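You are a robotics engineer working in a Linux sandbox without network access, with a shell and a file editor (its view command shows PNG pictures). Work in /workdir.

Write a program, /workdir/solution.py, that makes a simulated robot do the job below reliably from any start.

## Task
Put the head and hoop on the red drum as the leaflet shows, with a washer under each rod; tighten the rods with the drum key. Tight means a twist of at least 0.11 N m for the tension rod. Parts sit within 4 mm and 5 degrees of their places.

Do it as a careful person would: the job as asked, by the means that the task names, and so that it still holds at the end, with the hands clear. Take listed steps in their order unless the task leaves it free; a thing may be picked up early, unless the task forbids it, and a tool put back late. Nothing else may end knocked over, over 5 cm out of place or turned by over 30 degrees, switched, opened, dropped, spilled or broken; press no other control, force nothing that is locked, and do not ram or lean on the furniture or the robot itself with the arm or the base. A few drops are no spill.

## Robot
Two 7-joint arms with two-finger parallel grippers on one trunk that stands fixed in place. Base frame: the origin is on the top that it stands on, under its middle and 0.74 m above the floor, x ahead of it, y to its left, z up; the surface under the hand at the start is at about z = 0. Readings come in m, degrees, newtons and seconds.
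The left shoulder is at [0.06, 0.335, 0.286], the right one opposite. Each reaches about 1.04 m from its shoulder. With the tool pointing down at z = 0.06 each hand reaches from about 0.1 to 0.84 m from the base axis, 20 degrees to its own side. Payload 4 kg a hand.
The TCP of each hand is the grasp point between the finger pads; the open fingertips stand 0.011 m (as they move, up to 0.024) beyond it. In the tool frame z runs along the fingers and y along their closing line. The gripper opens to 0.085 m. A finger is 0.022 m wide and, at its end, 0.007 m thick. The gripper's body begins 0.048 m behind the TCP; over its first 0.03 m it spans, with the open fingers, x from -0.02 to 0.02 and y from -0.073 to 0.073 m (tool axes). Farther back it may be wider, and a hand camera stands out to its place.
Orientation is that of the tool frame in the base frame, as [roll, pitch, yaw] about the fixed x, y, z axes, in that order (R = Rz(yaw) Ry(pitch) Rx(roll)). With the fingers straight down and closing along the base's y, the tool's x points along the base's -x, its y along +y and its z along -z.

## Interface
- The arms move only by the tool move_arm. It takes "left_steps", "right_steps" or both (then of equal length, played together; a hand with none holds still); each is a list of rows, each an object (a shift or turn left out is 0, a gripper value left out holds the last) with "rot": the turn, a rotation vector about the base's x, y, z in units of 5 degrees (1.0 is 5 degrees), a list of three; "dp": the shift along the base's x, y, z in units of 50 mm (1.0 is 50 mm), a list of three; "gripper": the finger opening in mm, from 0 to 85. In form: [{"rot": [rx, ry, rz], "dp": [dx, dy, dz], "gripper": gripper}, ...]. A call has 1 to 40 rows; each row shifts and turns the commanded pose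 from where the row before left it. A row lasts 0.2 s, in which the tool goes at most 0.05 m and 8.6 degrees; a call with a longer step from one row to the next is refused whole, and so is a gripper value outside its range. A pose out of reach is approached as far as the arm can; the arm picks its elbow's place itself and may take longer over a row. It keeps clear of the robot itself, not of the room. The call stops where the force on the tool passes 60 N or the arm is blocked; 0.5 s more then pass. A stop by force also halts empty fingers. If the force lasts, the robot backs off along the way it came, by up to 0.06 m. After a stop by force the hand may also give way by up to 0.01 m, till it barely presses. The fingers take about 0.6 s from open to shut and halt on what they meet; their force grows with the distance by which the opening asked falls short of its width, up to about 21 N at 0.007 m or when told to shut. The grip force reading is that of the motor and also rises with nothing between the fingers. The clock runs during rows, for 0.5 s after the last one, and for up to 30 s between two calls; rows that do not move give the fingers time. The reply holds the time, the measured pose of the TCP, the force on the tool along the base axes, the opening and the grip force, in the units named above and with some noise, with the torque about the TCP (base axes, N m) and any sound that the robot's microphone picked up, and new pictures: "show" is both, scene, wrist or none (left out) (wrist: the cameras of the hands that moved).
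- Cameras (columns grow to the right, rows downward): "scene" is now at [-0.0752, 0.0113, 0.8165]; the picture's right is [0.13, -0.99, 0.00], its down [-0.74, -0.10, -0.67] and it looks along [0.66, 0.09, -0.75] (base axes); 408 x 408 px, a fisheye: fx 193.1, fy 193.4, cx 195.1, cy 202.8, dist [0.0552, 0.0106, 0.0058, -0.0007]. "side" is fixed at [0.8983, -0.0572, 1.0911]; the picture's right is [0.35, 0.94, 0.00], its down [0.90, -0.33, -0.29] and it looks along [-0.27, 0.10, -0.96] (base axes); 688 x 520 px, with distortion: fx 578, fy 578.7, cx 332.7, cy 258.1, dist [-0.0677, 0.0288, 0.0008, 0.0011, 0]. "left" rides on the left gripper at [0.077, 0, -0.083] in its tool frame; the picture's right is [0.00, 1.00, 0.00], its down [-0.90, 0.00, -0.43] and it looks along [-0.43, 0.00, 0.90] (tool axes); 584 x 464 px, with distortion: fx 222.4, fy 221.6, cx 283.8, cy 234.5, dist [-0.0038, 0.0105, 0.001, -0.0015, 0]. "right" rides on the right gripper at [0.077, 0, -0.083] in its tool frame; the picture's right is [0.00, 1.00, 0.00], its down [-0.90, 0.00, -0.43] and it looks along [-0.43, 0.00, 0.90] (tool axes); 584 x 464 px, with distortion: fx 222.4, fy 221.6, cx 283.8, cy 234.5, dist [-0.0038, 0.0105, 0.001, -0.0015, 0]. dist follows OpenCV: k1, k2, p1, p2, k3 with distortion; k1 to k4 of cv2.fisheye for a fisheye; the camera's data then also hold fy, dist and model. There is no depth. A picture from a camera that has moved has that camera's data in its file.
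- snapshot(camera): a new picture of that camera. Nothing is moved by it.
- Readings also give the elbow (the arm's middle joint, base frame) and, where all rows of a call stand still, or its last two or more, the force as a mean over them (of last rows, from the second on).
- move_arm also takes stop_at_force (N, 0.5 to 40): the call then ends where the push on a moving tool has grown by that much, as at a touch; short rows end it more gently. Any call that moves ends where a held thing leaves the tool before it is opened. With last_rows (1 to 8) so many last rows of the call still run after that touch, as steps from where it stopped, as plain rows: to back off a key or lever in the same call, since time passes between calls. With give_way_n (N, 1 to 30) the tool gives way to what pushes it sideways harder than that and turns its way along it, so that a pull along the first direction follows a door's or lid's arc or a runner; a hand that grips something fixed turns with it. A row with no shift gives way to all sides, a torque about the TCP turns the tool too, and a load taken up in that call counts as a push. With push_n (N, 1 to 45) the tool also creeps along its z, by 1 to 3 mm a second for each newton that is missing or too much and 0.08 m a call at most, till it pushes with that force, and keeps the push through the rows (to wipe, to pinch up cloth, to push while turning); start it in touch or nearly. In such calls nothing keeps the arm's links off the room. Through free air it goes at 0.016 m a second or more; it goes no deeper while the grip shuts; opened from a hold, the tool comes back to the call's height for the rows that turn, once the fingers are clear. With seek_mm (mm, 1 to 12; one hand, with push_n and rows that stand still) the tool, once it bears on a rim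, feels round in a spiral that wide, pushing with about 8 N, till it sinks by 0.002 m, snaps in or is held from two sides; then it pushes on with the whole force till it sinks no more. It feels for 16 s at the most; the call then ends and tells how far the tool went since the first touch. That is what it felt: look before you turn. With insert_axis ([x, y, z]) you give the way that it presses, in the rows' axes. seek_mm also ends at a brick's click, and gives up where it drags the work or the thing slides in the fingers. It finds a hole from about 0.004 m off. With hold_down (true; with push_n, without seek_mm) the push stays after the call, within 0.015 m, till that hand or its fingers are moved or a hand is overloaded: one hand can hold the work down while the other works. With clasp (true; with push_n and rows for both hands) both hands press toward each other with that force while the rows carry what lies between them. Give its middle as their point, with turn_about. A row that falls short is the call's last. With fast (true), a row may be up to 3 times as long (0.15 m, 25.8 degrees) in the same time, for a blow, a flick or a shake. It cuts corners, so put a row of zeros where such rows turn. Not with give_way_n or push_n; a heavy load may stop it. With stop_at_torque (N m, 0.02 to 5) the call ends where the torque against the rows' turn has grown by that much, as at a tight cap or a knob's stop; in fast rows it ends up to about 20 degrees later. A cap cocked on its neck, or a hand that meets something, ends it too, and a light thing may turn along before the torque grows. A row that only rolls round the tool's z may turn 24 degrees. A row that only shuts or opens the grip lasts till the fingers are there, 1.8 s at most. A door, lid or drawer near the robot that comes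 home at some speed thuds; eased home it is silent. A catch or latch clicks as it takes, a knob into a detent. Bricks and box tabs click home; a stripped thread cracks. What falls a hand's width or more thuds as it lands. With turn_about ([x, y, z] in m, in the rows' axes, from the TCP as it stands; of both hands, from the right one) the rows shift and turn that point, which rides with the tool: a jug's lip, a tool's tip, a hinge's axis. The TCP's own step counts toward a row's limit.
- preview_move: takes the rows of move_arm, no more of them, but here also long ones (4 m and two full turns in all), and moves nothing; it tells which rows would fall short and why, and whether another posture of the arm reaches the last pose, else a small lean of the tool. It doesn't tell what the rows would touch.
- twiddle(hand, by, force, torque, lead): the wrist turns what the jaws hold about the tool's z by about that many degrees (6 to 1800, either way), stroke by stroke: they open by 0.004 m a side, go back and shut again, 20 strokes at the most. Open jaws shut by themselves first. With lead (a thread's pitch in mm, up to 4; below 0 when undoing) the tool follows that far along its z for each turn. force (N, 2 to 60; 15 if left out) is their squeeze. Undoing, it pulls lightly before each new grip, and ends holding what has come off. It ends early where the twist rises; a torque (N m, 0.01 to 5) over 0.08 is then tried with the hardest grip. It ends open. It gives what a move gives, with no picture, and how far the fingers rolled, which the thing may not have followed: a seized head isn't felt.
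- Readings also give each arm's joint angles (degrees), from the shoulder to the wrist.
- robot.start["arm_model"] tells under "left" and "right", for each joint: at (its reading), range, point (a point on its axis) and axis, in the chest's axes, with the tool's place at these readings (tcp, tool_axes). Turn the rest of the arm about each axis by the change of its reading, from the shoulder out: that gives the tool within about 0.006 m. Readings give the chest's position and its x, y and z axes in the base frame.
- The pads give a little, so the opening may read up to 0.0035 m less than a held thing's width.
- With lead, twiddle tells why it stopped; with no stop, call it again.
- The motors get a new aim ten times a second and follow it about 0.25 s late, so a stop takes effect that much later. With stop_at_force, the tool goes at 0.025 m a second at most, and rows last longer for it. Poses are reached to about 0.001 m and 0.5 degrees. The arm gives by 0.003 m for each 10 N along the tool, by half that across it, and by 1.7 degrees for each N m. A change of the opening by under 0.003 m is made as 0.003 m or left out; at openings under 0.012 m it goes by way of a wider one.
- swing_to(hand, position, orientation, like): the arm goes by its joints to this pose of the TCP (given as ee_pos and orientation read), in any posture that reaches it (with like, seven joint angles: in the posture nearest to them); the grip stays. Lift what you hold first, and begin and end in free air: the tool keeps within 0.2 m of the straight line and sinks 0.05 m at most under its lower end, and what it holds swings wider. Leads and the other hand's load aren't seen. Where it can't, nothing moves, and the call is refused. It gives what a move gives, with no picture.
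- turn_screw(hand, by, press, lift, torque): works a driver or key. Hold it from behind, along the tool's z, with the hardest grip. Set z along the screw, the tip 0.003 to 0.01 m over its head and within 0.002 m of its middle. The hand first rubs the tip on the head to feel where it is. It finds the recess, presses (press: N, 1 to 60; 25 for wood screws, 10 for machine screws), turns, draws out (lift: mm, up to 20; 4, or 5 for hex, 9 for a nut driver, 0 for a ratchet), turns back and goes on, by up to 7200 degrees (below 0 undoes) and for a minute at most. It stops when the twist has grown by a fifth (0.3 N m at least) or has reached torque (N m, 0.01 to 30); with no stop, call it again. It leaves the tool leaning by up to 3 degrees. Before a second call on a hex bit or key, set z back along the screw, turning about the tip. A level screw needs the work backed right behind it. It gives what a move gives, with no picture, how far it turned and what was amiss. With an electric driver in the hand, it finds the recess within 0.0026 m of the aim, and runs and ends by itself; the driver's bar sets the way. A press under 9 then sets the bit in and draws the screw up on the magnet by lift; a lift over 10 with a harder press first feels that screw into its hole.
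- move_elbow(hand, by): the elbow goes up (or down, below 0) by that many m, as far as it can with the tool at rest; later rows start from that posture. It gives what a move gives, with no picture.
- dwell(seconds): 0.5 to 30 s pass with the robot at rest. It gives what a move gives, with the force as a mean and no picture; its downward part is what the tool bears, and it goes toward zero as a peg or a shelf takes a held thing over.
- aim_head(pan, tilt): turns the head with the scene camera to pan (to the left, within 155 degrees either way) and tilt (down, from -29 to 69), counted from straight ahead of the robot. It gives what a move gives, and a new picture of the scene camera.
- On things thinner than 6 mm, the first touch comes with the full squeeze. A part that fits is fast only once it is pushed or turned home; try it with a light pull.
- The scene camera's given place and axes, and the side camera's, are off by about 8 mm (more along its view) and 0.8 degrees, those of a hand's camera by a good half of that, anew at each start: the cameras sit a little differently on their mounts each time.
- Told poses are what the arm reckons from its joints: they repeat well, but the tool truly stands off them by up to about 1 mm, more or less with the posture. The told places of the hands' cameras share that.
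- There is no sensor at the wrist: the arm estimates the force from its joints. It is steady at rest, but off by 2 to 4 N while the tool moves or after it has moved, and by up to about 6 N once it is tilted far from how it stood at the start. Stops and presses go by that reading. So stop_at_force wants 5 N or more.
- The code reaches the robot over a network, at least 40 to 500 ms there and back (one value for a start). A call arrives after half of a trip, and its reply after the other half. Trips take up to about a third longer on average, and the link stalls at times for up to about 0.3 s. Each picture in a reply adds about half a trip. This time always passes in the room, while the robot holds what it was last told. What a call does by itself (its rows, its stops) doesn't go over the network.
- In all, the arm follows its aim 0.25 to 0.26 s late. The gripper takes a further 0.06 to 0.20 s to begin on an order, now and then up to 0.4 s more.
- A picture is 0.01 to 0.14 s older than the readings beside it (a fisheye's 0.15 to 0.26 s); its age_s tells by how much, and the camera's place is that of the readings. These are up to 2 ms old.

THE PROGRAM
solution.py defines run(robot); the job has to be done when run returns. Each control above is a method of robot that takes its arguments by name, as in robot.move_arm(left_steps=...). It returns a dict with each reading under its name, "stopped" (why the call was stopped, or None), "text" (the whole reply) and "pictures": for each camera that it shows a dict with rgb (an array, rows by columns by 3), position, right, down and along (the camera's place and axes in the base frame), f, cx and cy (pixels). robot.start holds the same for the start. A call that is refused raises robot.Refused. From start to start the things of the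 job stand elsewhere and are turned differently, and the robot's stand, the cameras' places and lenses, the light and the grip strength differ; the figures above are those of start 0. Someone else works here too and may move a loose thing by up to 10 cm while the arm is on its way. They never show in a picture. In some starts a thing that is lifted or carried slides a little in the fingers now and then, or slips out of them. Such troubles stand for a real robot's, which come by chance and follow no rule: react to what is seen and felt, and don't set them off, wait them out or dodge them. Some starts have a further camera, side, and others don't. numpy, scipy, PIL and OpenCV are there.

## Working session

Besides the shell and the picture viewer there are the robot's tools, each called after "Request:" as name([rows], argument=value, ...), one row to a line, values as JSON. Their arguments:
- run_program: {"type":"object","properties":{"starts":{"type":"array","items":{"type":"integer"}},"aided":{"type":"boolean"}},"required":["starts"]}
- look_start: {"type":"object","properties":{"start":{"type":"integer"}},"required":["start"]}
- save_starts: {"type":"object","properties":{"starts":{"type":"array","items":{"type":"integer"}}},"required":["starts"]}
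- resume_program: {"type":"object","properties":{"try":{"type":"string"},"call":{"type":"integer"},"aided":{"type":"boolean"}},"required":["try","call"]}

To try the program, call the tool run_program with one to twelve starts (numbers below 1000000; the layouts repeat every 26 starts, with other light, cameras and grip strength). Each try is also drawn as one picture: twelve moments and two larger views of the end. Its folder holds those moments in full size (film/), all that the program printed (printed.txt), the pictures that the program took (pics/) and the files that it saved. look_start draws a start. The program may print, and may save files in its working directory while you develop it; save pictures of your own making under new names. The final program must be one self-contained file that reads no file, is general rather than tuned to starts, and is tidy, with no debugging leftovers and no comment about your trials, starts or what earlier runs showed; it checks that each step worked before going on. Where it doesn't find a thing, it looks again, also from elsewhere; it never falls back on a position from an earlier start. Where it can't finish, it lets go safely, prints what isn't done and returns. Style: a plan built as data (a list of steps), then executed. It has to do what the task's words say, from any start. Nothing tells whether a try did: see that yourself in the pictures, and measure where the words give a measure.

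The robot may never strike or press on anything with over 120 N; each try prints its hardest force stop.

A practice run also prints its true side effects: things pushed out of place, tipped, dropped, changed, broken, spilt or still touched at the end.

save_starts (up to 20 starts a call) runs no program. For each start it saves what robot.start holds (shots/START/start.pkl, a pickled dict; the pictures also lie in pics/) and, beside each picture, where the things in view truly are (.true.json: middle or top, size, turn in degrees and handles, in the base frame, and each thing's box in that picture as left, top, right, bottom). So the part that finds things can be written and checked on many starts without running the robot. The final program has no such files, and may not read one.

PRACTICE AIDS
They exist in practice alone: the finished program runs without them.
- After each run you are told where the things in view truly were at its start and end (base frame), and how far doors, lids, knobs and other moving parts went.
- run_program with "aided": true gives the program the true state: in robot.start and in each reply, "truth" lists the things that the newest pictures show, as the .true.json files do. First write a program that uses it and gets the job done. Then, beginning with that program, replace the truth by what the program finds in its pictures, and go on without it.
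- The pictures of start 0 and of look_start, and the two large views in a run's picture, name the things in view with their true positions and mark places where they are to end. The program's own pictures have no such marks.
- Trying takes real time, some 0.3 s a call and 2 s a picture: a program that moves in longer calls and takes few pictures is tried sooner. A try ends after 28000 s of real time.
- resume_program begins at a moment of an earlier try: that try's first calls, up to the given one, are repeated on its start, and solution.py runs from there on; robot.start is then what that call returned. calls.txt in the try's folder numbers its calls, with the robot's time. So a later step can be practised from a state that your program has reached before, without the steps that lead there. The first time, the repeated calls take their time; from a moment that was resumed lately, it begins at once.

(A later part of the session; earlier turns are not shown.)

```bash
cd /workdir && cat src/h_key.py src/d_find.py
```

```text
# ---------------------------------------------------------------- the key

KEY_CLEAR, KEY_LOOSE = 0.056, 0.013  # an opening clear of the wing, and one that drives it without dragging the drum
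KEY_SLACK, KEY_GIVE = 6.5, 10.0  # degrees of play on a rod, and of give per N m
KEY_TRIES = [(0.0, 0.0, 0.0), (0.0012, 0.0, 0.0), (-0.0012, 0.0, 0.0), (0.0, 0.001, 0.0), (0.0, -0.001, 0.0),
             (0.0, 0.0, 11.0), (0.0, 0.0, -11.0), (0.0025, 0.0, 0.0), (-0.0025, 0.0, 0.0),
             (0.0, 0.0, 23.0), (0.0, 0.0, -23.0), (0.0, 0.0, 35.0), (0.0, 0.0, -35.0), (0.0, 0.0, 45.0)]
WING_TOP = [(x, KEY_TALL) for x in np.linspace(-0.018, 0.018, 30)]  # smooth in a picture
WING_GLINT = [(0.0212, 0.0397), (0.0220, 0.0392), (0.0227, 0.0383)]  # the rounding, which mirrors the room
RUN_IN, TIGHT_STEP = 2130.0, 8.0  # the turn that leaves a collar just over its washer, and the steps after it
TWIST = 0.22  # N m, twice what counts as tight


def wing_ends(eye):
    """The two rounded ends of the key's wing, as seen from an eye in line with it."""
    caps = []
    for x, z, out, spread in ((0.020, 0.028, 1, 65), (-0.020, 0.037, -1, 40)):
        sight = (x, 0.0, z) - eye * (1, 0, 1)
        axes = np.array([out * np.cross(sight, (0.0, 1.0, 0.0)) / norm(sight), (0.0, 1.0, 0.0), (0.0, 0.0, 0.0)])
        cap = arc(0.0033, 0.0, 11, -spread, spread, (-0.0003, 0.0))
        caps.append(np.hstack([cap[:, :3] @ axes + (x, 0.0, z), cap[:, 3:] @ axes]))
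    return np.vstack(caps)


def key_offset(view, grasp, direction, offsets):
    """By which of these offsets along a direction of the tool the held key sits off its believed place."""
    key = Spot(view.pose.point(grasp.tip), view.pose.side)
    ends = key.put(wing_ends(turn(-key.yaw * UP) @ (view.eye - key.at)))
    top, glint = (key.put(np.array([(x, 0.0, z, 0.0, 1.0, 0.0) for x, z in line])) for line in (WING_TOP, WING_GLINT))
    scores = []
    for aside in (-0.0005, 0.0, 0.0005):
        shifts = np.pad((np.outer(offsets, direction) + (0.0, aside, 0.0)) @ view.pose.axes.T, ((0, 0), (0, 3)))[:, None]
        scores.append(view.edges(ends + shifts).mean(1) + 0.5 * view.edges(glint + shifts).mean(1)
                      - 0.5 * view.edges(top + shifts).max(1).clip(0))
    return offsets[(np.max(scores, 0) - 0.08 * np.minimum((offsets / 0.003) ** 2, 1)).argmax()]


def gauge_key(grasp):
    """Measure where along its wing the fingers hold the key, while it still stands on its seat."""
    grasp.tip[0] += key_offset(grasp.hand.look(), grasp, (1.0, 0.0, 0.0), np.arange(-80, 81) * 0.0001)


def look_past_key(grasp):
    """A view from the hand that carries the key; it also shows whether the key has slid down."""
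    grasp.check()
    view = grasp.hand.look()
    slid = key_offset(view, grasp, UP, np.arange(-20, 121) * 0.0001)
    grasp.tip[2] += slid if slid > 0.0025 else 0.0
    return view


def stroke(pose, angle, shift=np.zeros(3)):
    """Poses that roll a tool clockwise by an angle, with a shift halfway."""
    rolls = [pose.turned(-angle * u, pose.at) for u in np.linspace(0, 1, int(abs(angle) // 23) + 2)]
    half = len(rolls) // 2
    return rolls[1:half + 1] + [roll.shifted(shift) for roll in rolls[half:]]


def roll(hand, angle):
    hand.rig.play({hand: stroke(hand.aim, angle)})


def best_side(hand, foot, sides):
    """The heading of the key's wing from which the wrist has the most room for a half turn."""
    def strain(side):
        pose = KEY.pose(foot + 0.03 * UP, side)
        way = hand.route(pose, CRUISE, stroke(pose, 180))
        return max(abs(hand.wrist_angles(way + stroke(pose, 180))).max(), 150) + 0.2 * len(way)
    return min(sides, key=strain)


def key_reach(job, hand, index):
    return hand.spare_reach(KEY.pose(job.rods[index].socket + 0.012 * UP, 0.0))


def lift_key(job):
    """Draw the key off its rod; it comes freely only once the twist is taken off it."""
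    if job.key_on is None:
        return
    grasp, hand = job.held, job.held.hand
    for back in (KEY_SLACK, 3.0, 3.0, -9.0):
        roll(hand, -back)
        hand.grip(0.0)
        grasp.check()
        gauge_key(grasp)
        seat, load = hand.pose, min(hand.read("contact_force")[2], 2.0)
        stuck = hand.rise(0.018, 0.004, stop_at_force=8) or load - hand.read("contact_force")[2] > 6.5
        grasp.check()
        if stuck and hand.feel(seat) and hand.pose.at[2] > seat.at[2] + 0.004:
            stuck = hand.rise(0.01)
        if not stuck:
            job.key_on = None
            return
        grasp.regrip(seat.point(grasp.tip))
    raise Trouble("the key sticks on a rod")


def seat_key(grasp, seat, side):
    grasp.insert(seat + KEY_SOCKET * UP, side, 0.0022, KEY_SOCKET + 0.004, 8.0, KEY_TRIES)


def key_onto(job, index):
    """Set the held key on a rod."""
    grasp, rod = job.held, job.rods[index]
    hand = grasp.hand
    lift_key(job)
    side = best_side(hand, rod.socket, rod.yaw + 90 * np.arange(4))
    hover = grasp.pose(rod.socket + 0.026 * UP, side)
    hand.travel(hover.shifted(-0.07 * heading(side)), 0.19, then=stroke(hover, 180))
    found = locate([look_past_key(grasp)], over_ear(rod_shape, rod, job.station(index)), Spot(rod.at, rod.yaw), 0.008, 0.35)
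    if found is None:
        raise Trouble("a rod was not found in its lug")
    rod.at = found.at
    hand.move(grasp.pose(rod.socket + 0.024 * UP, side))
    seat_key(grasp, rod.socket, side)
    job.key_on = index
    grasp.regrip(rod.socket)


def leave_key(job, foot):
    """Let the key stand where it is."""
    job.key = Spot(foot, job.held.hand.pose.side + job.key_flip)
    let_go(job, 0.025)


def take_key(job, hand=None):
    """Take hold of the key where it stands, on a rod or on its peg."""
    key = KEY.home(job) if job.key_on is None else job.key
    hand = job.alone(hand or job.nearest(KEY.pose(key.at, 0.0)))
    if job.key_on is None:
        job.key_flip = 0.0
        gauge_key(take(job, hand, KEY, KEY.racked, key, key.yaw))
        hand.rise(0.022, 0.005)
        job.held.check()
    else:
        side = best_side(hand, key.at, (key.yaw, key.yaw + 180))
        take(job, hand, KEY, over_ear(key_shape, key, job.station(job.key_on)), key, side)
        job.key_flip = key.yaw - side


def pass_key(job, hand):
    """The other hand takes the key over from a rod that both reach."""
    def both_reach(index):
        return min(*(key_reach(job, hand, index) for hand in job.rig.hands), 0.02) + 0.012 * (index == job.key_on)
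    relay = max(job.rods, key=both_reach)
    if relay != job.key_on:
        key_onto(job, relay)
    leave_key(job, job.rods[relay].socket)
    take_key(job, hand)


class Strokes:
    """Turns of the key on a rod, corrected by how the last ones strayed from the rod's axis."""

    def __init__(self, job, index):
        if job.held is None:
            take_key(job)
        best = max(job.rig.hands, key=lambda hand: key_reach(job, hand, index))
        if best is not job.held.hand and key_reach(job, job.held.hand, index) < 0.004:
            pass_key(job, best)
        if job.key_on != index:
            key_onto(job, index)
        self.job, self.hand, self.rod = job, job.held.hand, job.rods[index]
        self.stray, self.shifted, self.relief = np.zeros((3, 3))

    def error(self):
        return self.rod.socket - self.job.held.foot

    def go_back(self):
        """Let the key stand and turn the open hand back by half a turn."""
        hand = self.hand
        hand.rig.play({hand: [hand.aim] + stroke(hand.aim, -180, -self.shifted - ROD_PITCH / 2 * UP)}, KEY_CLEAR)
        self.shifted, self.job.key_flip = np.zeros(3), self.job.key_flip + 180
        if norm(self.error()) > 0.0013:
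            self.stray = self.stray - 0.8 * self.error()
            hand.move(hand.aim.shifted(0.8 * self.error()))

    def turn(self, angle, opening, rest=0, **options):
        """Turn clockwise by an angle, or by as much of it as one stroke gives, with the fingers at an opening."""
        hand, rod = self.hand, self.rod
        if hand.wrist > max(WRIST_END - min(angle, 180), 180 - WRIST_END):
            self.go_back()
        angle, before, wide = min(angle, 180, WRIST_END - hand.wrist), hand.pose.side, hand.opening > KEY_LOOSE + 0.003
        shift, self.relief = self.stray * angle / 180 + self.relief, np.zeros(3)
        way = [hand.aim] * wide + stroke(hand.aim, angle, shift)
        stopped = hand.rig.play({hand: way + way[-1:] * rest}, opening if wide else None, **options)
        if hand.opening < KEY.width - 0.002:
            raise Trouble("the key is no longer in the fingers")
        done = wrap(before - hand.pose.side - angle / 2) + angle / 2
        rod.turned, rod.yaw = rod.turned + done, hand.pose.side + KEY_SLACK
        rod.at, self.shifted = rod.at - ROD_PITCH * done / 360 * UP, self.shifted + shift
        if done > 170:
            self.stray = self.stray + 0.7 * self.error()
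        return stopped

    def release(self):
        """Open the fingers with the arm at rest; the fall of the wrist's torque is the rod's twist."""
        torque, force = self.hand.read("ft_torque"), self.hand.read("contact_force")
        self.hand.grip(KEY.opening)
        self.relief = np.clip(0.0001 * (force - self.hand.read("contact_force")), -0.0005, 0.0005)
        return float(torque[2] - self.hand.read("ft_torque")[2])

    def unwind(self, twist):
        """Turn the open hand back by what the grip gave under this twist."""
        roll(self.hand, -KEY_GIVE * twist)
        self.rod.yaw += KEY_GIVE * twist


def run_down(job, index):
    """Turn a rod in until its collar is just over the washer."""
    strokes = Strokes(job, index)
    hand = strokes.hand
    hand.grip(KEY_LOOSE)
    for _ in range(30):
        if strokes.rod.turned > RUN_IN - 10:
            hand.grip(0.0)
            return job.held.check()
        if strokes.turn(RUN_IN - strokes.rod.turned, KEY_LOOSE, stop_at_torque=0.45) and (twist := strokes.release()) > TWIST:
            return strokes.unwind(twist + 2.0)
    raise Trouble("a rod does not turn")


def tighten(job, index):
    """Turn a rod on in small steps until it has taken the full twist twice running."""
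    strokes, last = Strokes(job, index), 0.0
    for _ in range(60):
        strokes.turn(TIGHT_STEP, 0.0, rest=3)
        twist = strokes.release()
        if min(twist, last + 0.04) > TWIST or twist > 1.6 * TWIST:
            return strokes.unwind(twist)
        last = twist
    raise Trouble("a rod turns without getting tight")


def return_key(job):
    """The key back on its peg, the same way round as it stood."""
    home = KEY.home(job)
    best = job.nearest(KEY.pose(home.at, 0.0))
    if job.held is None:
        take_key(job)
    if best is not job.held.hand:
        pass_key(job, best)
    lift_key(job)
    grasp, side = job.held, home.yaw - job.key_flip
    best.travel(grasp.pose(home.at + 0.035 * UP, side), CRUISE)
    peg = locate([look_past_key(grasp)], rack_end, home)
    if peg is None:
        raise Trouble("the key's peg was not found")
    seat_key(grasp, peg.at, side)
    leave_key(job, peg.at)
    if locate([best.look()], key_shape, peg, 0.003) is None:
        raise Trouble("the key does not stand on its peg")


# ---------------------------------------------------------------- finding the large things

RING = arc(HEAD_RING, 0.0, 120)
HEAD = np.vstack([arc(HEAD_RADIUS, 0.0, 40), arc(HEAD_RADIUS, 0.008, 40)])
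SHELL = np.vstack([arc(*edge, 72) for edge in SHELL_RIM])
HOOP = np.vstack([arc(*edge) for edge in (HOOP_LIP, HOOP_INNER_TOP, HOOP_INNER_FOOT)])
LUG = np.vstack([arc(radius, LUG_TOP, count, centre=(LUG_CIRCLE, 0.0)) for radius, count in ((LUG_RADIUS, 24), (LUG_MOUTH, 16))])
EAR = np.vstack([arc(EAR_HOLE, EAR_TOP, 20, centre=(LUG_CIRCLE, 0.0)),
                 arc(EAR_ROUND, EAR_TOP, 14, -60, 60, (LUG_CIRCLE, 0.0)),
                 *(segment((0.1280, 0.0087 * s, EAR_TOP), (0.1130, 0.0180 * s, EAR_TOP), 10) for s in (1, -1))])
LEAFLET = np.vstack([segment(a, b, 24) for a, b in zip(LEAFLET_FACE, np.roll(LEAFLET_FACE, 1, 0))])
RACK = np.vstack([*(segment((x, -0.015, RACK_TOP), (x, KEY_SLOT + 0.015, RACK_TOP), 30) for x in (-RACK_HALF, RACK_HALF)),
                  *(segment((-RACK_HALF, y, RACK_TOP), (RACK_HALF, y, RACK_TOP), 8) for y in RACK_ENDS),
                  *(arc(WASHER_RADIUS, RACK_TOP + WASHER_TALL, 12, centre=(0.0, k * RACK_PITCH)) for k in range(4))])
WORKPLACE = (0.52, 0.0), (0.26, 0.52)


@dataclass
class Spot:
    """Where a thing stands: the middle of its foot, its turn, and its tilt as a level rotation vector."""
    at: np.ndarray
    yaw: float = 0.0
    tilt: tuple = (0.0, 0.0)

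    def put(self, outline):
        return placed(outline, self.at, self.yaw, self.tilt)


def ring_points(view, guess, reach):
    """The head's printed ring in one view: its middle, and the pixels found on it with their normals."""
    grey = view.log.mean(2)
    darker = np.clip(cv2.GaussianBlur(grey, (0, 0), 3.0) - cv2.GaussianBlur(grey, (0, 0), 1.0), -0.03, 0.03)
    origins = np.vstack([grid(guess, reach, 0.0015, guess[2] + lift) for lift in np.arange(-3, 4) * 0.004])
    centre = origins[sample(darker * view.open_sight, view.project(RING[::3, :3] + origins[:, None])).sum(1).argmax()]
    values = np.r_[centre, 0.0, 0.0]
    for width in (6.0, 2.5):
        pixels, normals, good = view.dark_line(placed(RING, values[:3], 0.0, values[3:]), width, HEAD_LINE)
        if good.sum() < 30:
            return None

        def misses(trial):
            return ((view.project(placed(RING, trial[:3], 0.0, trial[3:])[:, :3]) - pixels) * normals).sum(1)[good]
        values = least_squares(lambda trial: np.r_[misses(trial), 0.1 * trial[3:]], values,
                               loss="cauchy", f_scale=width / 10, x_scale=[1e-3] * 3 + [1.0] * 2).x
    seen = view.sees(placed(RING, values[:3])[:, :3]).sum()
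    good[good] = abs(misses(values)) < 0.4
    if good.sum() < max(30, 0.7 * seen):
        return None
    return values[:3], pixels[good], normals[good], RING[good, :3]


def find_ring(view, guess, reach=0.012):
    found = ring_points(view, guess, reach)
    return None if found is None else found[0]


def solve_mount(views, ring):
    """How the camera really sits on its hand, from views of the ring; also the ring's middle."""
    seen = [(view, *found) for view in views if (found := ring_points(view, ring, 0.025))]
    if len(seen) < len(views) - 1:
        raise Trouble("the ring on the head was not seen")

    def misses(values):
        parts = [values[:3] / 0.02, values[3:6] / 0.04]
        for view, _, pixels, normals, points in seen:
            view.remount(values[:6])
            parts.append(((view.project(points + level(values[6:], ring[2])) - pixels) * normals).sum(1))
        return np.concatenate(parts)
    result = least_squares(misses, np.r_[np.zeros(6), ring[:2]], loss="soft_l1", f_scale=0.3, x_scale=1e-3)
    if np.sqrt(np.mean(result.fun ** 2)) > 0.45:
        raise Trouble("the views of the ring disagree")
    return result.x[:6], level(result.x[6:], ring[2])


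def find_round(views, outline, origins, accept, least):
    """The best place for a round outline that `accept(view, place)` agrees with."""
    found = []
    for origin in search(views, outline[::3], origins, 2.0, 6):
        shift, match = fit(views, lambda values, view: placed(outline, origin + level(values)), (0, 0), (0.002, 0.002))
        place = origin + level(shift)
        seen = max(view.sees(outline[:, :3] + place).mean() for view in views)
        if match > least and seen > 0.5 and any(accept(view, place) for view in views):
            found.append((match, place))
    return max(found, key=lambda pair: pair[0])[1] if found else None


def find_head(view, z, region=WORKPLACE):
    """The middle of the ring on a head whose foot is at about this height."""
    def has_ring(view, place):
        return find_ring(view, place + HEAD_TALL * UP) is not None
    place = find_round([view], HEAD, grid(*region, 0.004, z), has_ring, 0.1)
    return None if place is None else find_ring(view, place + HEAD_TALL * UP)


def find_shell(views, region=WORKPLACE):
    def wooden(view, place):
        rim = arc(SHELL_RADIUS - 0.004, SHELL_TOP - 0.001)[:, :3] + place
        red, _, blue = view.colours(rim[view.sees(rim)]).T
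        return len(red) > 30 and np.mean(red > 1.15 * blue) > 0.8
    return find_round(views, SHELL, grid(*region, 0.004), wooden, 0.3)


def find_turn(views, spot, outline, discs, yaws):
    """The turn, among `yaws`, at which four like outlines round a centre meet edges; also the match."""
    four = np.vstack([placed(outline, np.zeros(3), 90 * k) for k in range(4)])

    def model(values, view):
        return unhidden(placed(four, spot.at, values[0], spot.tilt), view, spot.at, discs)
    scores = [sum(view.edges(model([yaw], view), 1.0).sum() for view in views) for yaw in yaws]
    (yaw,), match = fit(views, model, [yaws[int(np.argmax(scores))]], [0.4], (0.7,))
    return yaw, match


def find_lugs(views, centre, discs=((SHELL_RADIUS, SHELL_TOP - 0.003),), yaws=np.arange(0, 90, 0.5)):
    yaw, match = find_turn(views, Spot(level(centre)), LUG, discs, yaws)
    return yaw if match > 0.2 else None


def fit_hoop(views, guess, blurs=(1.5, 0.7)):
    """A hoop's place and tilt, from near a guess; also the match."""
    values, match = fit(views, lambda values, view: placed(HOOP, values[:3], 0.0, values[3:]),
                        np.r_[guess.at, guess.tilt], (0.001, 0.001, 0.001, 0.5, 0.5), blurs)
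    return Spot(values[:3], guess.yaw, tuple(values[3:])), match


def refit_hoop(views, guess, reach, slant):
    """The hoop, up to `reach` from a guess and tilted by up to `slant` more; None if it is not there."""
    origins = np.vstack([grid(guess.at, reach, 0.003, guess.at[2] + lift) for lift in (-0.005, 0.0, 0.005)])
    tilts = grid(guess.tilt, slant, 4.0)[:, :2]
    guesses = [Spot(search(views, placed(HOOP[::3], np.zeros(3), 0.0, tilt), origins, 2.5)[0], guess.yaw, tilt) for tilt in tilts]
    guesses.sort(key=lambda spot: -agreement(views, lambda view: spot.put(HOOP), 2.5))
    hoop, match = max((fit_hoop(views, spot, (2.5, 1.5, 0.7)) for spot in guesses[:3]), key=lambda pair: pair[1])
    return hoop if match > 0.5 else None


def resting_hoop(views, guess):
    """A hoop that rests near a place: lying level at that height, or else caught and tilted."""
    origin, = search(views, HOOP, grid(guess, 0.006, 0.001, guess[2]), 1.0)
    shift, match = fit(views, lambda values, view: placed(HOOP, origin + level(values)), (0, 0), (0.001, 0.001), (0.7,))
    return Spot(origin + level(shift)) if match > 0.5 else refit_hoop(views, Spot(guess), 0.009, 8.0)


def find_ears(views, hoop, yaws=np.arange(0, 90, 0.5), least=0.2):
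    yaw, match = find_turn(views, hoop, EAR, [(HOOP_LIP[0], hoop.at[2] + HOOP_LIP[1])], yaws)
    return yaw if match > least else None


def find_flat_hoop(views, origins):
    return find_round(views, HOOP, origins, lambda view, place: True, 0.3)


def find_hoop(views, drum):
    """The middle of a hoop that lies on the table, or else on the drum."""
    on_table = grid(*WORKPLACE, 0.004)
    on_table = on_table[np.linalg.norm(on_table[:, :2] - drum[:2], axis=1) > 0.19]
    place = find_flat_hoop(views, on_table)
    return find_flat_hoop(views, grid(drum, 0.03, 0.003, HOOP_SEAT + 0.005)) if place is None else place


def find_straight(views, outline, region, yaws, step, least):
    """Place and turn of a thing with straight edges that stands on the table."""
    def model(values, view):
        return placed(outline, level(values), values[2])
    tries = [fit(views, model, np.r_[origin[:2], yaw], (0.002, 0.002, 0.5), (2.5, 1.0))
             for yaw in yaws for origin in search(views, placed(outline[::2], np.zeros(3), yaw), grid(*region, step), 3.0, 2)]
    values, match = max(tries, key=lambda pair: sum(view.edges(model(pair[0], view), 1.0).sum() for view in views))
    return Spot(level(values), values[2]) if match > least else None


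def find_leaflet(views):
    return find_straight(views, LEAFLET, ((0.32, 0.0), (0.16, 0.26)), np.arange(-21, 22, 3), 0.008, 0.3)


def find_rack(views):
    """The rack, by the place of its first washer."""
    return find_straight(views, RACK, ((0.62, -0.16), (0.16, 0.16)), np.arange(-8, 9, 2), 0.004, 0.3)
```

```bash
cd /workdir && cat dev/harness.py dev/s10.py dev/s13.py dev/r1.py t33.py t34.py dv.py summ.sh show.sh
```

```text
# ================= development harness (never part of the final program)
import pickle as _pk, os as _os, time as _time, traceback as _tb, builtins as _bi
_MADE=[0]; _MOST=[1100]; _LONGEST=[4200]; _T0=_time.time()
_OUT=open('out.txt','w'); _VIEWS=[]; _TAG=['']; _N=[0]; _W=[110]; _ROBOT=[None]; _TRUTH=[None]
def dbg(*a):
    _OUT.write(' '.join(str(x) for x in a)+'\n'); _OUT.flush()
def print(*a): dbg('PRINT',*a); _bi.print(*a)
mm=lambda x:np.round(np.array(x)*1000,1).tolist()
class _Proxy:
    def __init__(s,r): s._r=r; s.start=r.start; s.Refused=r.Refused
    def __getattr__(s,n):
        f=getattr(s._r,n)
        def g(**k):
            _N[0]+=1; _MADE[0]+=1
            if _MADE[0]>_MOST[0] or _time.time()-_T0>_LONGEST[0]: raise RuntimeError('harness limit')
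            r=f(**k)
            if r.get('truth') is not None: _TRUTH[0]=r['truth']
            if n!='snapshot':
                hs=[h for h in('left','right') if h+'_steps' in k or k.get('hand')==h or n=='dwell']
                ex=[l for l in r['text'].split('\n') if not l.startswith(('time','left_','right_','chest','head pan','left joints','right joints'))]
                dbg(f"  #{_N[0]} t={r['time']} {n if n!='move_arm' else len(k.get('left_steps') or k.get('right_steps'))}",*[f"{h[0]} {mm(r[h+'_ee_pos'])} {r[h+'_orientation']} F{r[h+'_contact_force']} Tz{r[h+'_ft_torque'][2]} w{r[h+'_grip_width']*1000:.1f} q7={r[h+'_joint angles'][6]}" for h in hs],('>> '+' | '.join(e[:_W[0]] for e in ex)) if ex else '')
            return r
        return g
_look0=Hand.look
def _look(self):
    v=_look0(self)
    _VIEWS.append(dict(tag=_TAG[0],n=_N[0],cam=self.name,pic=v.picture,at=v.pose.at,axes=v.pose.axes,opening=v.opening,mount=self.mount.copy(),truth=_TRUTH[0]))
    dbg(f'  #{_N[0]} view {len(_VIEWS)-1} {self.name}')
    return v
Hand.look=_look
def _save():
    for k in range(0,len(_VIEWS),40): _pk.dump(_VIEWS[k:k+40],open(f'log{k//40}.pkl','wb'))
def true(name): return [t for t in (_TRUTH[0] or []) if t['name']==name]
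def _tr(names=('drum shell','drum head','drum hoop')):
    T=_ROBOT[0].snapshot(camera='scene').get('truth') or []
    dbg('   TRUE',*[f"{t['name'][5:]} {t['centre']} y{t['yaw']} t{t['tilt']};" for t in T if t['name'] in names])
def _trace(name):
    f=globals()[name]
    def g(*a,**k):
        r=f(*a,**k); dbg('   =',name,_fmt(r)); return r
    globals()[name]=g
def _fmt(r):
    if isinstance(r,Spot): return f'Spot({mm(r.at)},{r.yaw:.2f},{np.round(r.tilt,2).tolist()})'
    if isinstance(r,tuple): return '('+', '.join(_fmt(x) for x in r)+')'
    if isinstance(r,np.ndarray): return str(mm(r))
    if isinstance(r,float): return f'{r:.4g}'
    return str(r)
for _n in ('find_ring','find_shell','find_turn','refit_hoop','find_hoop','find_leaflet','find_rack','solve_mount','choose_clasp','with_ears','resting_hoop'): _trace(_n)
def _dump(job,index):
    rig=job.rig; robot=rig.robot; rig.robot=None; rd=rig.readings; rig.readings={k:v for k,v in rd.items() if k!='pictures'}
    import copyreg
    try: _pk.dump(_flat(job),open(f'state_{index:02d}_{_N[0]}.pkl','wb'))
    finally: rig.robot=robot; rig.readings=rd
def _flat(o):
    if isinstance(o,Hand): return ('Hand',o.name)
    if isinstance(o,Job): return dict(job={k:_flat(v) for k,v in vars(o).items() if k not in('rig','left','right')},hands={h.name:{k:_flat(v) for k,v in vars(h).items() if k!='rig'} for h in o.rig.hands})
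    if hasattr(o,'__dataclass_fields__'): return ('DC',type(o).__name__,{k:_flat(v) for k,v in vars(o).items()})
    if isinstance(o,list): return [_flat(x) for x in o]
    if isinstance(o,dict): return {k:_flat(v) for k,v in o.items()}
    return o
def _unflat(o,job):
    if isinstance(o,tuple) and o and isinstance(o[0],str) and o[0]=='Hand': return getattr(job,o[1])
    if isinstance(o,tuple) and o and isinstance(o[0],str) and o[0]=='DC': return globals()[o[1]](**{k:_unflat(v,job) for k,v in o[2].items()})
    if isinstance(o,list): return [_unflat(x,job) for x in o]
    if isinstance(o,dict): return {k:_unflat(v,job) for k,v in o.items()}
    return o
def _restore(robot,path):
    import glob as _g
    path=_g.glob(path)[0]; st=_pk.load(open(path,'rb')); _N[0]=int(path[:-4].split('_')[-1])
    s0=_pk.load(open('/workdir/shots/0/start.pkl','rb')); robot.start=dict(robot.start); robot.start.setdefault('arm_model',s0['arm_model'])
    job=Job(robot)
    for k,v in st['job'].items(): setattr(job,k,_unflat(v,job))
    for h in job.rig.hands:
        for k,v in st['hands'][h.name].items(): setattr(h,k,_unflat(v,job))
    return job
_locate0=locate
def locate(views,shape,guess,reach=0.005,least=0.25):
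    r=_locate0(views,shape,guess,reach,-9)
    m=agreement(views,lambda v:r.put(shape(turn(-r.yaw*UP)@(v.eye-r.at))))
    d=r.at-guess.at
    dbg(f'   = {shape.__name__} {mm(r.at)} d(rad,tan)={mm([d@heading(guess.yaw),d@heading(guess.yaw+90)])} match {m:.2f} view {len(_VIEWS)-1}')
    _VIEWS[-1].setdefault('fits',[]).append((shape.__name__,guess.at,guess.yaw,r.at,m))
    return r if m>least else None
def _small():
    T=_ROBOT[0].snapshot(camera='scene').get('truth') or []
    dbg('   TRUE',*[f"{t['name'].split()[-1]} {t['centre']} y{t['yaw']} t{t['tilt']};" for t in T if t['name'].startswith(('drum','sleeved','tension')) and not (abs(t['centre'][0]-.694)<.002 or abs(t['centre'][0]-.644)<.002 and t['centre'][2]<.06)])
_flat0=_flat; _unflat0=_unflat
def _flat(o):
    if isinstance(o,Grasp): return ('Grasp',o.hand.name,o.part.name,o.tip)
    return _flat0(o)
def _unflat(o,job):
    if isinstance(o,tuple) and o and isinstance(o[0],str) and o[0]=='Grasp':
        h=getattr(job,o[1]); g=Grasp(h,globals()[o[2].upper()],h.pose.at); g.tip=o[3]; return g
    return _unflat0(o,job)
def _rodtruth(hand,at):
    T=_ROBOT[0].snapshot(camera=hand.name).get('truth') or []
    return [(t['name'][:3],t['centre'],t['yaw'],t['tilt']) for t in T if t['name'] in('tension rod','sleeved washer','drum key') and norm(level(np.array(t['centre'])-at))<0.02]
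_thread0=thread_rod
def thread_rod(grasp,axis,side,swing):
    r=_thread0(grasp,axis,side,swing); dbg('THREAD',grasp.hand.name,mm(swing@turn(side*UP))[:2],r,f'z{grasp.foot[2]*1e3:.1f}',_rodtruth(grasp.hand,axis)); return r
_firm0=Grasp.firm
def _firm(self):
    hand=self.hand; P=[]; p0=hand.rig.play; across=hand.aim.axes[:,1]
    def play(*a,**k): r=p0(*a,**k); P.append(hand.pose.at@across); return r
    hand.rig.play=play
    try: r=_firm0(self)
    finally: del hand.rig.play
    dbg('FIRM',f'{(P[0]-P[1])*1e3:.1f}'); return r
Grasp.firm=_firm
_rest0=resting_hoop
def resting_hoop(views,guess):
    origin, = search(views, HOOP, grid(guess, 0.006, 0.001, guess[2]), 1.0)
    shift, match = fit(views, lambda values, view: placed(HOOP, origin + level(values)), (0, 0), (0.001, 0.001), (0.7,))
    dbg('FLAT',mm(origin+level(shift)),f'{match:.2f}'); return _rest0(views,guess)
_release0=Strokes.release
def _release(self):
    w=self.hand.opening; t=_release0(self); dbg('TWIST',f'{self.rod.turned:.0f} {t:.2f} w{w*1000:.1f}'); return t
Strokes.release=_release
def _go(job,first=0,last=99):
    t0=_time.time()
    try:
        for i,(name,f,*a) in enumerate(PLAN):
            if not first<=i<=last: continue
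            _TAG[0]=f.__name__; dbg('STEP',i,name,f'real {_time.time()-t0:.0f} robot {job.rig.readings["time"]}')
            if not attempt(job,name,f,*a): dbg('GAVEUP',name); _wreck(job); give_up(job,PLAN[i:]); break
            if f in(fit_hoop_on,clear_hands) or i==14: _small()
            _dump(job,i)
    except Exception:
        dbg('FAIL',_tb.format_exc())
    _save()
def _wreck(job):
    _TAG[0]='wreck'; _small()
    for h in job.rig.hands: h.look()
def run(robot):
    _MOST[0]=1100; _LONGEST[0]=4200
    robot=_ROBOT[0]=_Proxy(robot); _go(Job(robot))
MEETING = np.array([0.50, 0.0, 0.24])
CROSS_GRIP = np.array([[0.0, -1.0, 0.0], [0.0, 0.0, -1.0], [1.0, 0.0, 0.0]])
def _T(hand,names=('tension rod','drum key')):
    return [t for t in (_ROBOT[0].snapshot(camera=hand.name).get('truth') or []) if t['name'] in names]
def _s(T): return [(t['name'][-3:],t['centre'],t['yaw'],t['tilt']) for t in T]
def _handover_test(job,B,part,flip):
    A=job.left if B is job.right else job.right
    toward=-80*A.outward; yaw=toward+90; side=wrap(yaw,180)
    B.travel(job.held.pose(MEETING,side),0.3); job.held.aim_at(MEETING,side)
    along,deep,wide={'rod':(0.028,0.0025,0.0046),'key':(0.008,0.005,0.011)}[part.name]
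    axes=turn(yaw*UP)@CROSS_GRIP@turn(flip*UP)
    pose=pose_with((fingertip(wide)-deep)*UP,MEETING+along*UP,axes)
    dbg('HANDOVER',part.name,'A',A.name,'flip',flip,'goal',mm(pose.at))
    A.travel(pose.shifted(-0.06*axes[:,2]),0.3,0.026)
    dbg('JOINTS',A.read('joint angles').tolist(),A.read('elbow').tolist())
    dbg('  st',A.move(pose,0.01)); dbg('  err',mm(A.pose.at-pose.at),np.round(rotvec(A.pose.axes@pose.axes.T),1).tolist())
    A.grip(0.0); dbg('  A width',A.opening); B.look(); A.look()
    let_go(job,0.05); dbg('  in A',_s([t for t in _T(B) if t['centre'][2]>.2]))
    shape={'rod':rod_shape,'key':key_shape}[part.name]
    g=take(job,B,part,shape,Spot(MEETING+0.001*UP,side),side)
    A.grip(0.03); A.move(A.aim.shifted(-0.06*axes[:,2]),0.015)
    dbg('  in B',B.opening,mm(g.foot),_s([t for t in _T(B) if t['centre'][2]>.2])); B.look()
    A.park(); dbg('JOINTS',A.read('joint angles').tolist()); g.check()
def _drop(job,goal,n):
    hand=job.held.hand; way=hand.route(goal,CRUISE); n=min(n if n>=0 else len(way)+n,len(way)-1); way=way[:n+4]+[way[:n+4][-1]]*2
    poses=[hand.aim]+way
    rows=[row(b.at-a.at,rotvec(b.axes@a.axes.T)) for a,b in zip(poses,poses[1:])]
    rows[max(n-1,0)]['gripper']=job.held.part.width*1000+9
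    hand.aim=way[-1]; job.rig.call('move_arm',**{hand.name+'_steps':rows}); dbg('DROP',job.held.part.name,n,'near',mm(way[min(n,len(way)-1)].at)); job.held=None
    hand.travel(hand.aim.shifted(max(CRUISE-hand.aim.at[2],0)*UP))
def run(robot):
    _MOST[0]=500; _LONGEST[0]=2400
    robot=_ROBOT[0]=_Proxy(robot); job=Job(robot)
    try:
        for i,(name,f,*a) in enumerate(PLAN[:7]):
            _TAG[0]=f.__name__; dbg('STEP',i,name,f'real {_time.time()-_T0:.0f} robot {job.rig.readings["time"]}')
            if not attempt(job,name,f,*a): dbg('GAVEUP',name); _save(); return
        _dump(job,6)
        rng=np.random.default_rng(int(job.drum.yaw*100)%1000); odd=int(rng.integers(2))
        dbg('STEP 7 drops')
        for k in ('key',3,2,1,0):
            try:
                _TAG[0]='drop'
                if k=='key': take_key(job)
                else: fetch(job,ROD,k)
                hand=job.held.hand
                if k==('key',0)[odd]:
                    _TAG[0]='handover'; _handover_test(job,hand,job.held.part,180*int(rng.integers(2)))
                    hand.travel(job.held.pose(level(job.drum.at,0.135)+0.05*heading(rng.uniform(0,360)),0.0)); n=int(rng.integers(1,4))
                    goal=job.held.pose(job.lug(int(rng.integers(4)),0.14),rng.uniform(-60,60))
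                elif k=='key':
                    j=int(rng.integers(4)); hand.travel(job.held.pose(job.lug(j,0.13),0.0),CRUISE); n=int(rng.integers(1,5))
                    goal=job.held.pose(job.lug((j+1)%4,0.14),rng.uniform(-60,60))
                else:
                    n=int(rng.integers(0,9)); goal=job.held.pose(job.lug(k,0.13),job.station(k))
                _drop(job,goal,n)
            except Trouble as e:
                dbg('PRINT',k,e); job.held=None
                for h in job.rig.hands: h.aim=h.pose; h.grip(0.03)
                free_hands(job)
        _dump(job,7); dbg('STEP 8 search',f'real {_time.time()-_T0:.0f}')
        _TAG[0]='search'; found=[]
        eyes=[level(job.drum.at,0.30)+0.16*heading(a) for a in (120,60,0,-60,-120)]+[level(job.drum.at,0.33),level(job.slot(0.23),0.26)+0.02*heading(0)]
        for hand in job.rig.hands:
            for eye in eyes:
                if (eye[1]>0)==(hand is job.left):
                    job.alone(hand).look_from(viewpoint(eye,bearing(eye-hand.shoulder)),CRUISE,WIDE_OPEN)
                    for t in _T(hand):
                        if all(norm(np.array(t['centre'])-u['centre'])>.004 for u in found): found.append(t)
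                    _VIEWS[-1]['truth']=_TRUTH[0]
        dbg('LYING',_s(found)); dbg('RACK',mm(job.rack.at),'DRUM',mm(job.drum.at),job.drum.yaw)
        _TAG[0]='close'
        for t in sorted(found,key=lambda t:t['centre'][1]):
            c=np.array(t['centre'])
            if t['tilt']<10 or c[2]<-0.02: continue
            hand=job.alone(job.left if c[1]>0 else job.right); away=bearing(c-hand.shoulder)
            for a in (50,-50):
                up=max(c[2]+0.19,0.26 if norm(level(c-job.drum.at))<0.2 else 0.21)
                pose=viewpoint(level(c,up)+0.04*heading(away+a*1.5),away+a)
                if job.clearance(pose.point(gripper_points(WIDE_OPEN)))<0.01: pose=pose.shifted(0.05*UP)
                hand.look_from(pose,0.2,WIDE_OPEN); _VIEWS[-1]['target']=t
        dbg('STEP 9 end',f'real {_time.time()-_T0:.0f}')
    except Exception: dbg('FAIL',_tb.format_exc())
    _save()
def run(robot):
    _MOST[0]=1100; _LONGEST[0]=4200
    robot=_ROBOT[0]=_Proxy(robot); job=_restore(robot,'/workdir/runs/040_start18/state_14_*.pkl'); _go(job,15)
from dv import *
import sys
# rebuild a Job-like object from the state dump
class H: pass
def unflat(o):
    if isinstance(o,tuple) and o and isinstance(o[0],str) and o[0]=='DC': return globals()[o[1]](**{k:unflat(v) for k,v in o[2].items()})
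    if isinstance(o,list): return [unflat(x) for x in o]
    if isinstance(o,dict): return {k:unflat(v) for k,v in o.items()}
    return o
class FakeRobot:
    start=pickle.load(open('/workdir/shots/0/start.pkl','rb'))
def getjob(run,step):
    st=pickle.load(open(sorted(glob.glob(f'/workdir/runs/{run}/state_{step:02d}_*.pkl'))[0],'rb'))
    job=Job(FakeRobot)
    for k,v in st['job'].items(): setattr(job,k,unflat(v))
    job.stand=np.array([job.rack.at[0]-0.134,-0.295,0.0])
    return job
def truths(run):
    s=[l for l in open(f'/workdir/runs/{run}/out.txt') if l.startswith('LYING')][0]
    return eval(s[6:])
S42=[f'042_start{s}' for s in (0,1,2,3,4,5,6,7,22,23,24,25)]
if __name__=='__main__':
    ims=[]
    for r in S42:
        L=[l for l in load(r) if l['tag']=='search']; job=getjob(r,7)
        key=[t for t in truths(r) if t[0]=='key'][0]
        L.sort(key=lambda l:norm(level(mkview(l).eye-np.array(key[1]))))
        for l in L[:3]:
            v=mkview(l); ims.append(draw(v,[],2.0,box_at(v,key[1],50),text=f'{r[9:]} {key[3]}'))
    mont(ims,9,'v/a.png')
from t33 import *
from multiprocessing import Pool
def one(r):
    out=[]; job=getjob(r,7); T=lying_(r)
    for l in [l for l in load(r) if l['tag']=='search']:
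        v=mkview(l); t0=time.time(); row_=[]
        for z in ((SKIN,) if norm(level(v.eye-job.drum.at))<.05 else ())+(0.0,):
            for s,p in specks(job,v,z):
                def d(t):
                    c=np.array(t[1]); q=v.eye+(c-v.eye)*(v.eye[2]-z)/(v.eye[2]-c[2]); return norm(q-p)
                t=min(T,key=d); hit=d(t)<0.03
                s*=1000
                if s>0.6: row_.append(f"{'H' if z else 'T'}{s:.1f}"+(f"={t[0][0]}{T.index(t)}({d(t)*1e3:.0f})" if hit else f"@{p[0]:.2f},{p[1]:.2f}"))
        out.append(' '.join(row_))
    return r+' '+str([(t[0][0],t[1][2],t[3]) for t in T])+f' {time.time()-t0:.1f}s\n  '+' | '.join(out)
def lying_(run):
    s=[l for l in open(f'/workdir/runs/{run}/out.txt') if l.startswith('LYING')][0]
    return eval(s[6:])
if __name__=='__main__':
    for o in Pool(2).map(one,S42): print(o)
# offline helpers
import glob,pickle,time,numpy as np,cv2
from mont import mont
for f in sorted(glob.glob('/workdir/src/[a-y]_*.py')): exec(compile(open(f).read(),f,'exec'))
def rundir(run): return sorted(glob.glob(f'/workdir/runs/{run}*'))[0]
def load(run): return [l for f in sorted(glob.glob(f'/workdir/runs/{run}/log*.pkl')) for l in pickle.load(open(f,'rb'))]
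def mkview(l,mount=None):
    h=l['cam']; mount=l['mount'] if mount is None else mount[h] if isinstance(mount,dict) else mount
    if 'state' in l:
        s=l['state']; return View(l['pic'],Pose(np.array(s[h+'_ee_pos']),Rotation.from_euler('xyz',s[h+'_orientation'],degrees=True).as_matrix()),s[h+'_grip_width'],mount)
    return View(l['pic'],Pose(l['at'],l['axes']),l['opening'],mount)
_x=np.load('/workdir/cal0.npy'); M0={'right':_x[:6],'left':_x[6:12]}
def draw(v,outlines=(),S=2,box=None,mask=False,gamma=.8,text=None):
    im=(255*(v.rgb[...,::-1]/255)**gamma).astype(np.uint8)
    if mask: im[v.open_sight<.5]=im[v.open_sight<.5]//2+np.array([0,60,0],np.uint8)
    x0,y0,x1,y1=box or (0,0,im.shape[1],im.shape[0])
    im=cv2.copyMakeBorder(im,200,200,200,200,cv2.BORDER_CONSTANT)[y0+200:y1+200,x0+200:x1+200]
    im=cv2.resize(im,None,fx=S,fy=S,interpolation=cv2.INTER_CUBIC if S>=1 else cv2.INTER_AREA)
    for k,o in enumerate(outlines):
        for u in v.project(o[:,:3]): cv2.circle(im,tuple(np.round(((u-[x0,y0]+.5)*S-.5)*16).astype(int).tolist()),16 if S>2.5 else 10,[(0,255,0),(0,0,255),(0,255,255),(255,255,0)][k%4],-1,cv2.LINE_AA,4)
    if text: cv2.putText(im,str(text),(3,14),0,.45,(0,255,255),1)
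    return im
def box_at(v,p,r): u=np.clip(v.project(np.array(p,float)),0,[583,463]).astype(int); return (int(u[0]-r),int(u[1]-r),int(u[0]+r),int(u[1]+r))
mm=lambda x:np.round(np.array(x)*1000,2).tolist()
def tru(l,name): return [t for t in l['truth'] if t['name']==name]
#!/bin/bash
# summ.sh RUN : troubles per start
for d in /workdir/runs/$1_start*; do echo "== ${d##*/} last: $(grep ^STEP $d/out.txt | tail -1)"; grep -E "^PRINT|^GAVEUP|Error|^FAIL" $d/out.txt | cut -c1-150; grep HELD $d/out.txt | awk '{gsub(/[][,]/,""); if ($3*$3+$4*$4+$5*$5>6 || $7>2) print "   ",$0}'; done
#!/bin/bash
# show.sh run [from] [to] : compact log
f=$(ls -d /workdir/runs/$1* | head -1)/out.txt
awk -v p="${2:-STEP}" -v q="${3:-^NEVER}" '$0~p{f=1} $0~q{f=0} f' $f | grep -vE "^  #[0-9]+ view|= find_ring|TRUE" | sed 's/ Tz[-0-9.]* / /g; s/ q7=[-0-9.]*//g; s/, / /g; s/ t=[0-9.]*//; s/stopped in row.*changed by.*/touch/; s/d(rad tan)=/d/; s/d(rad,tan)=/d/' | cut -c1-${W:-170}
```

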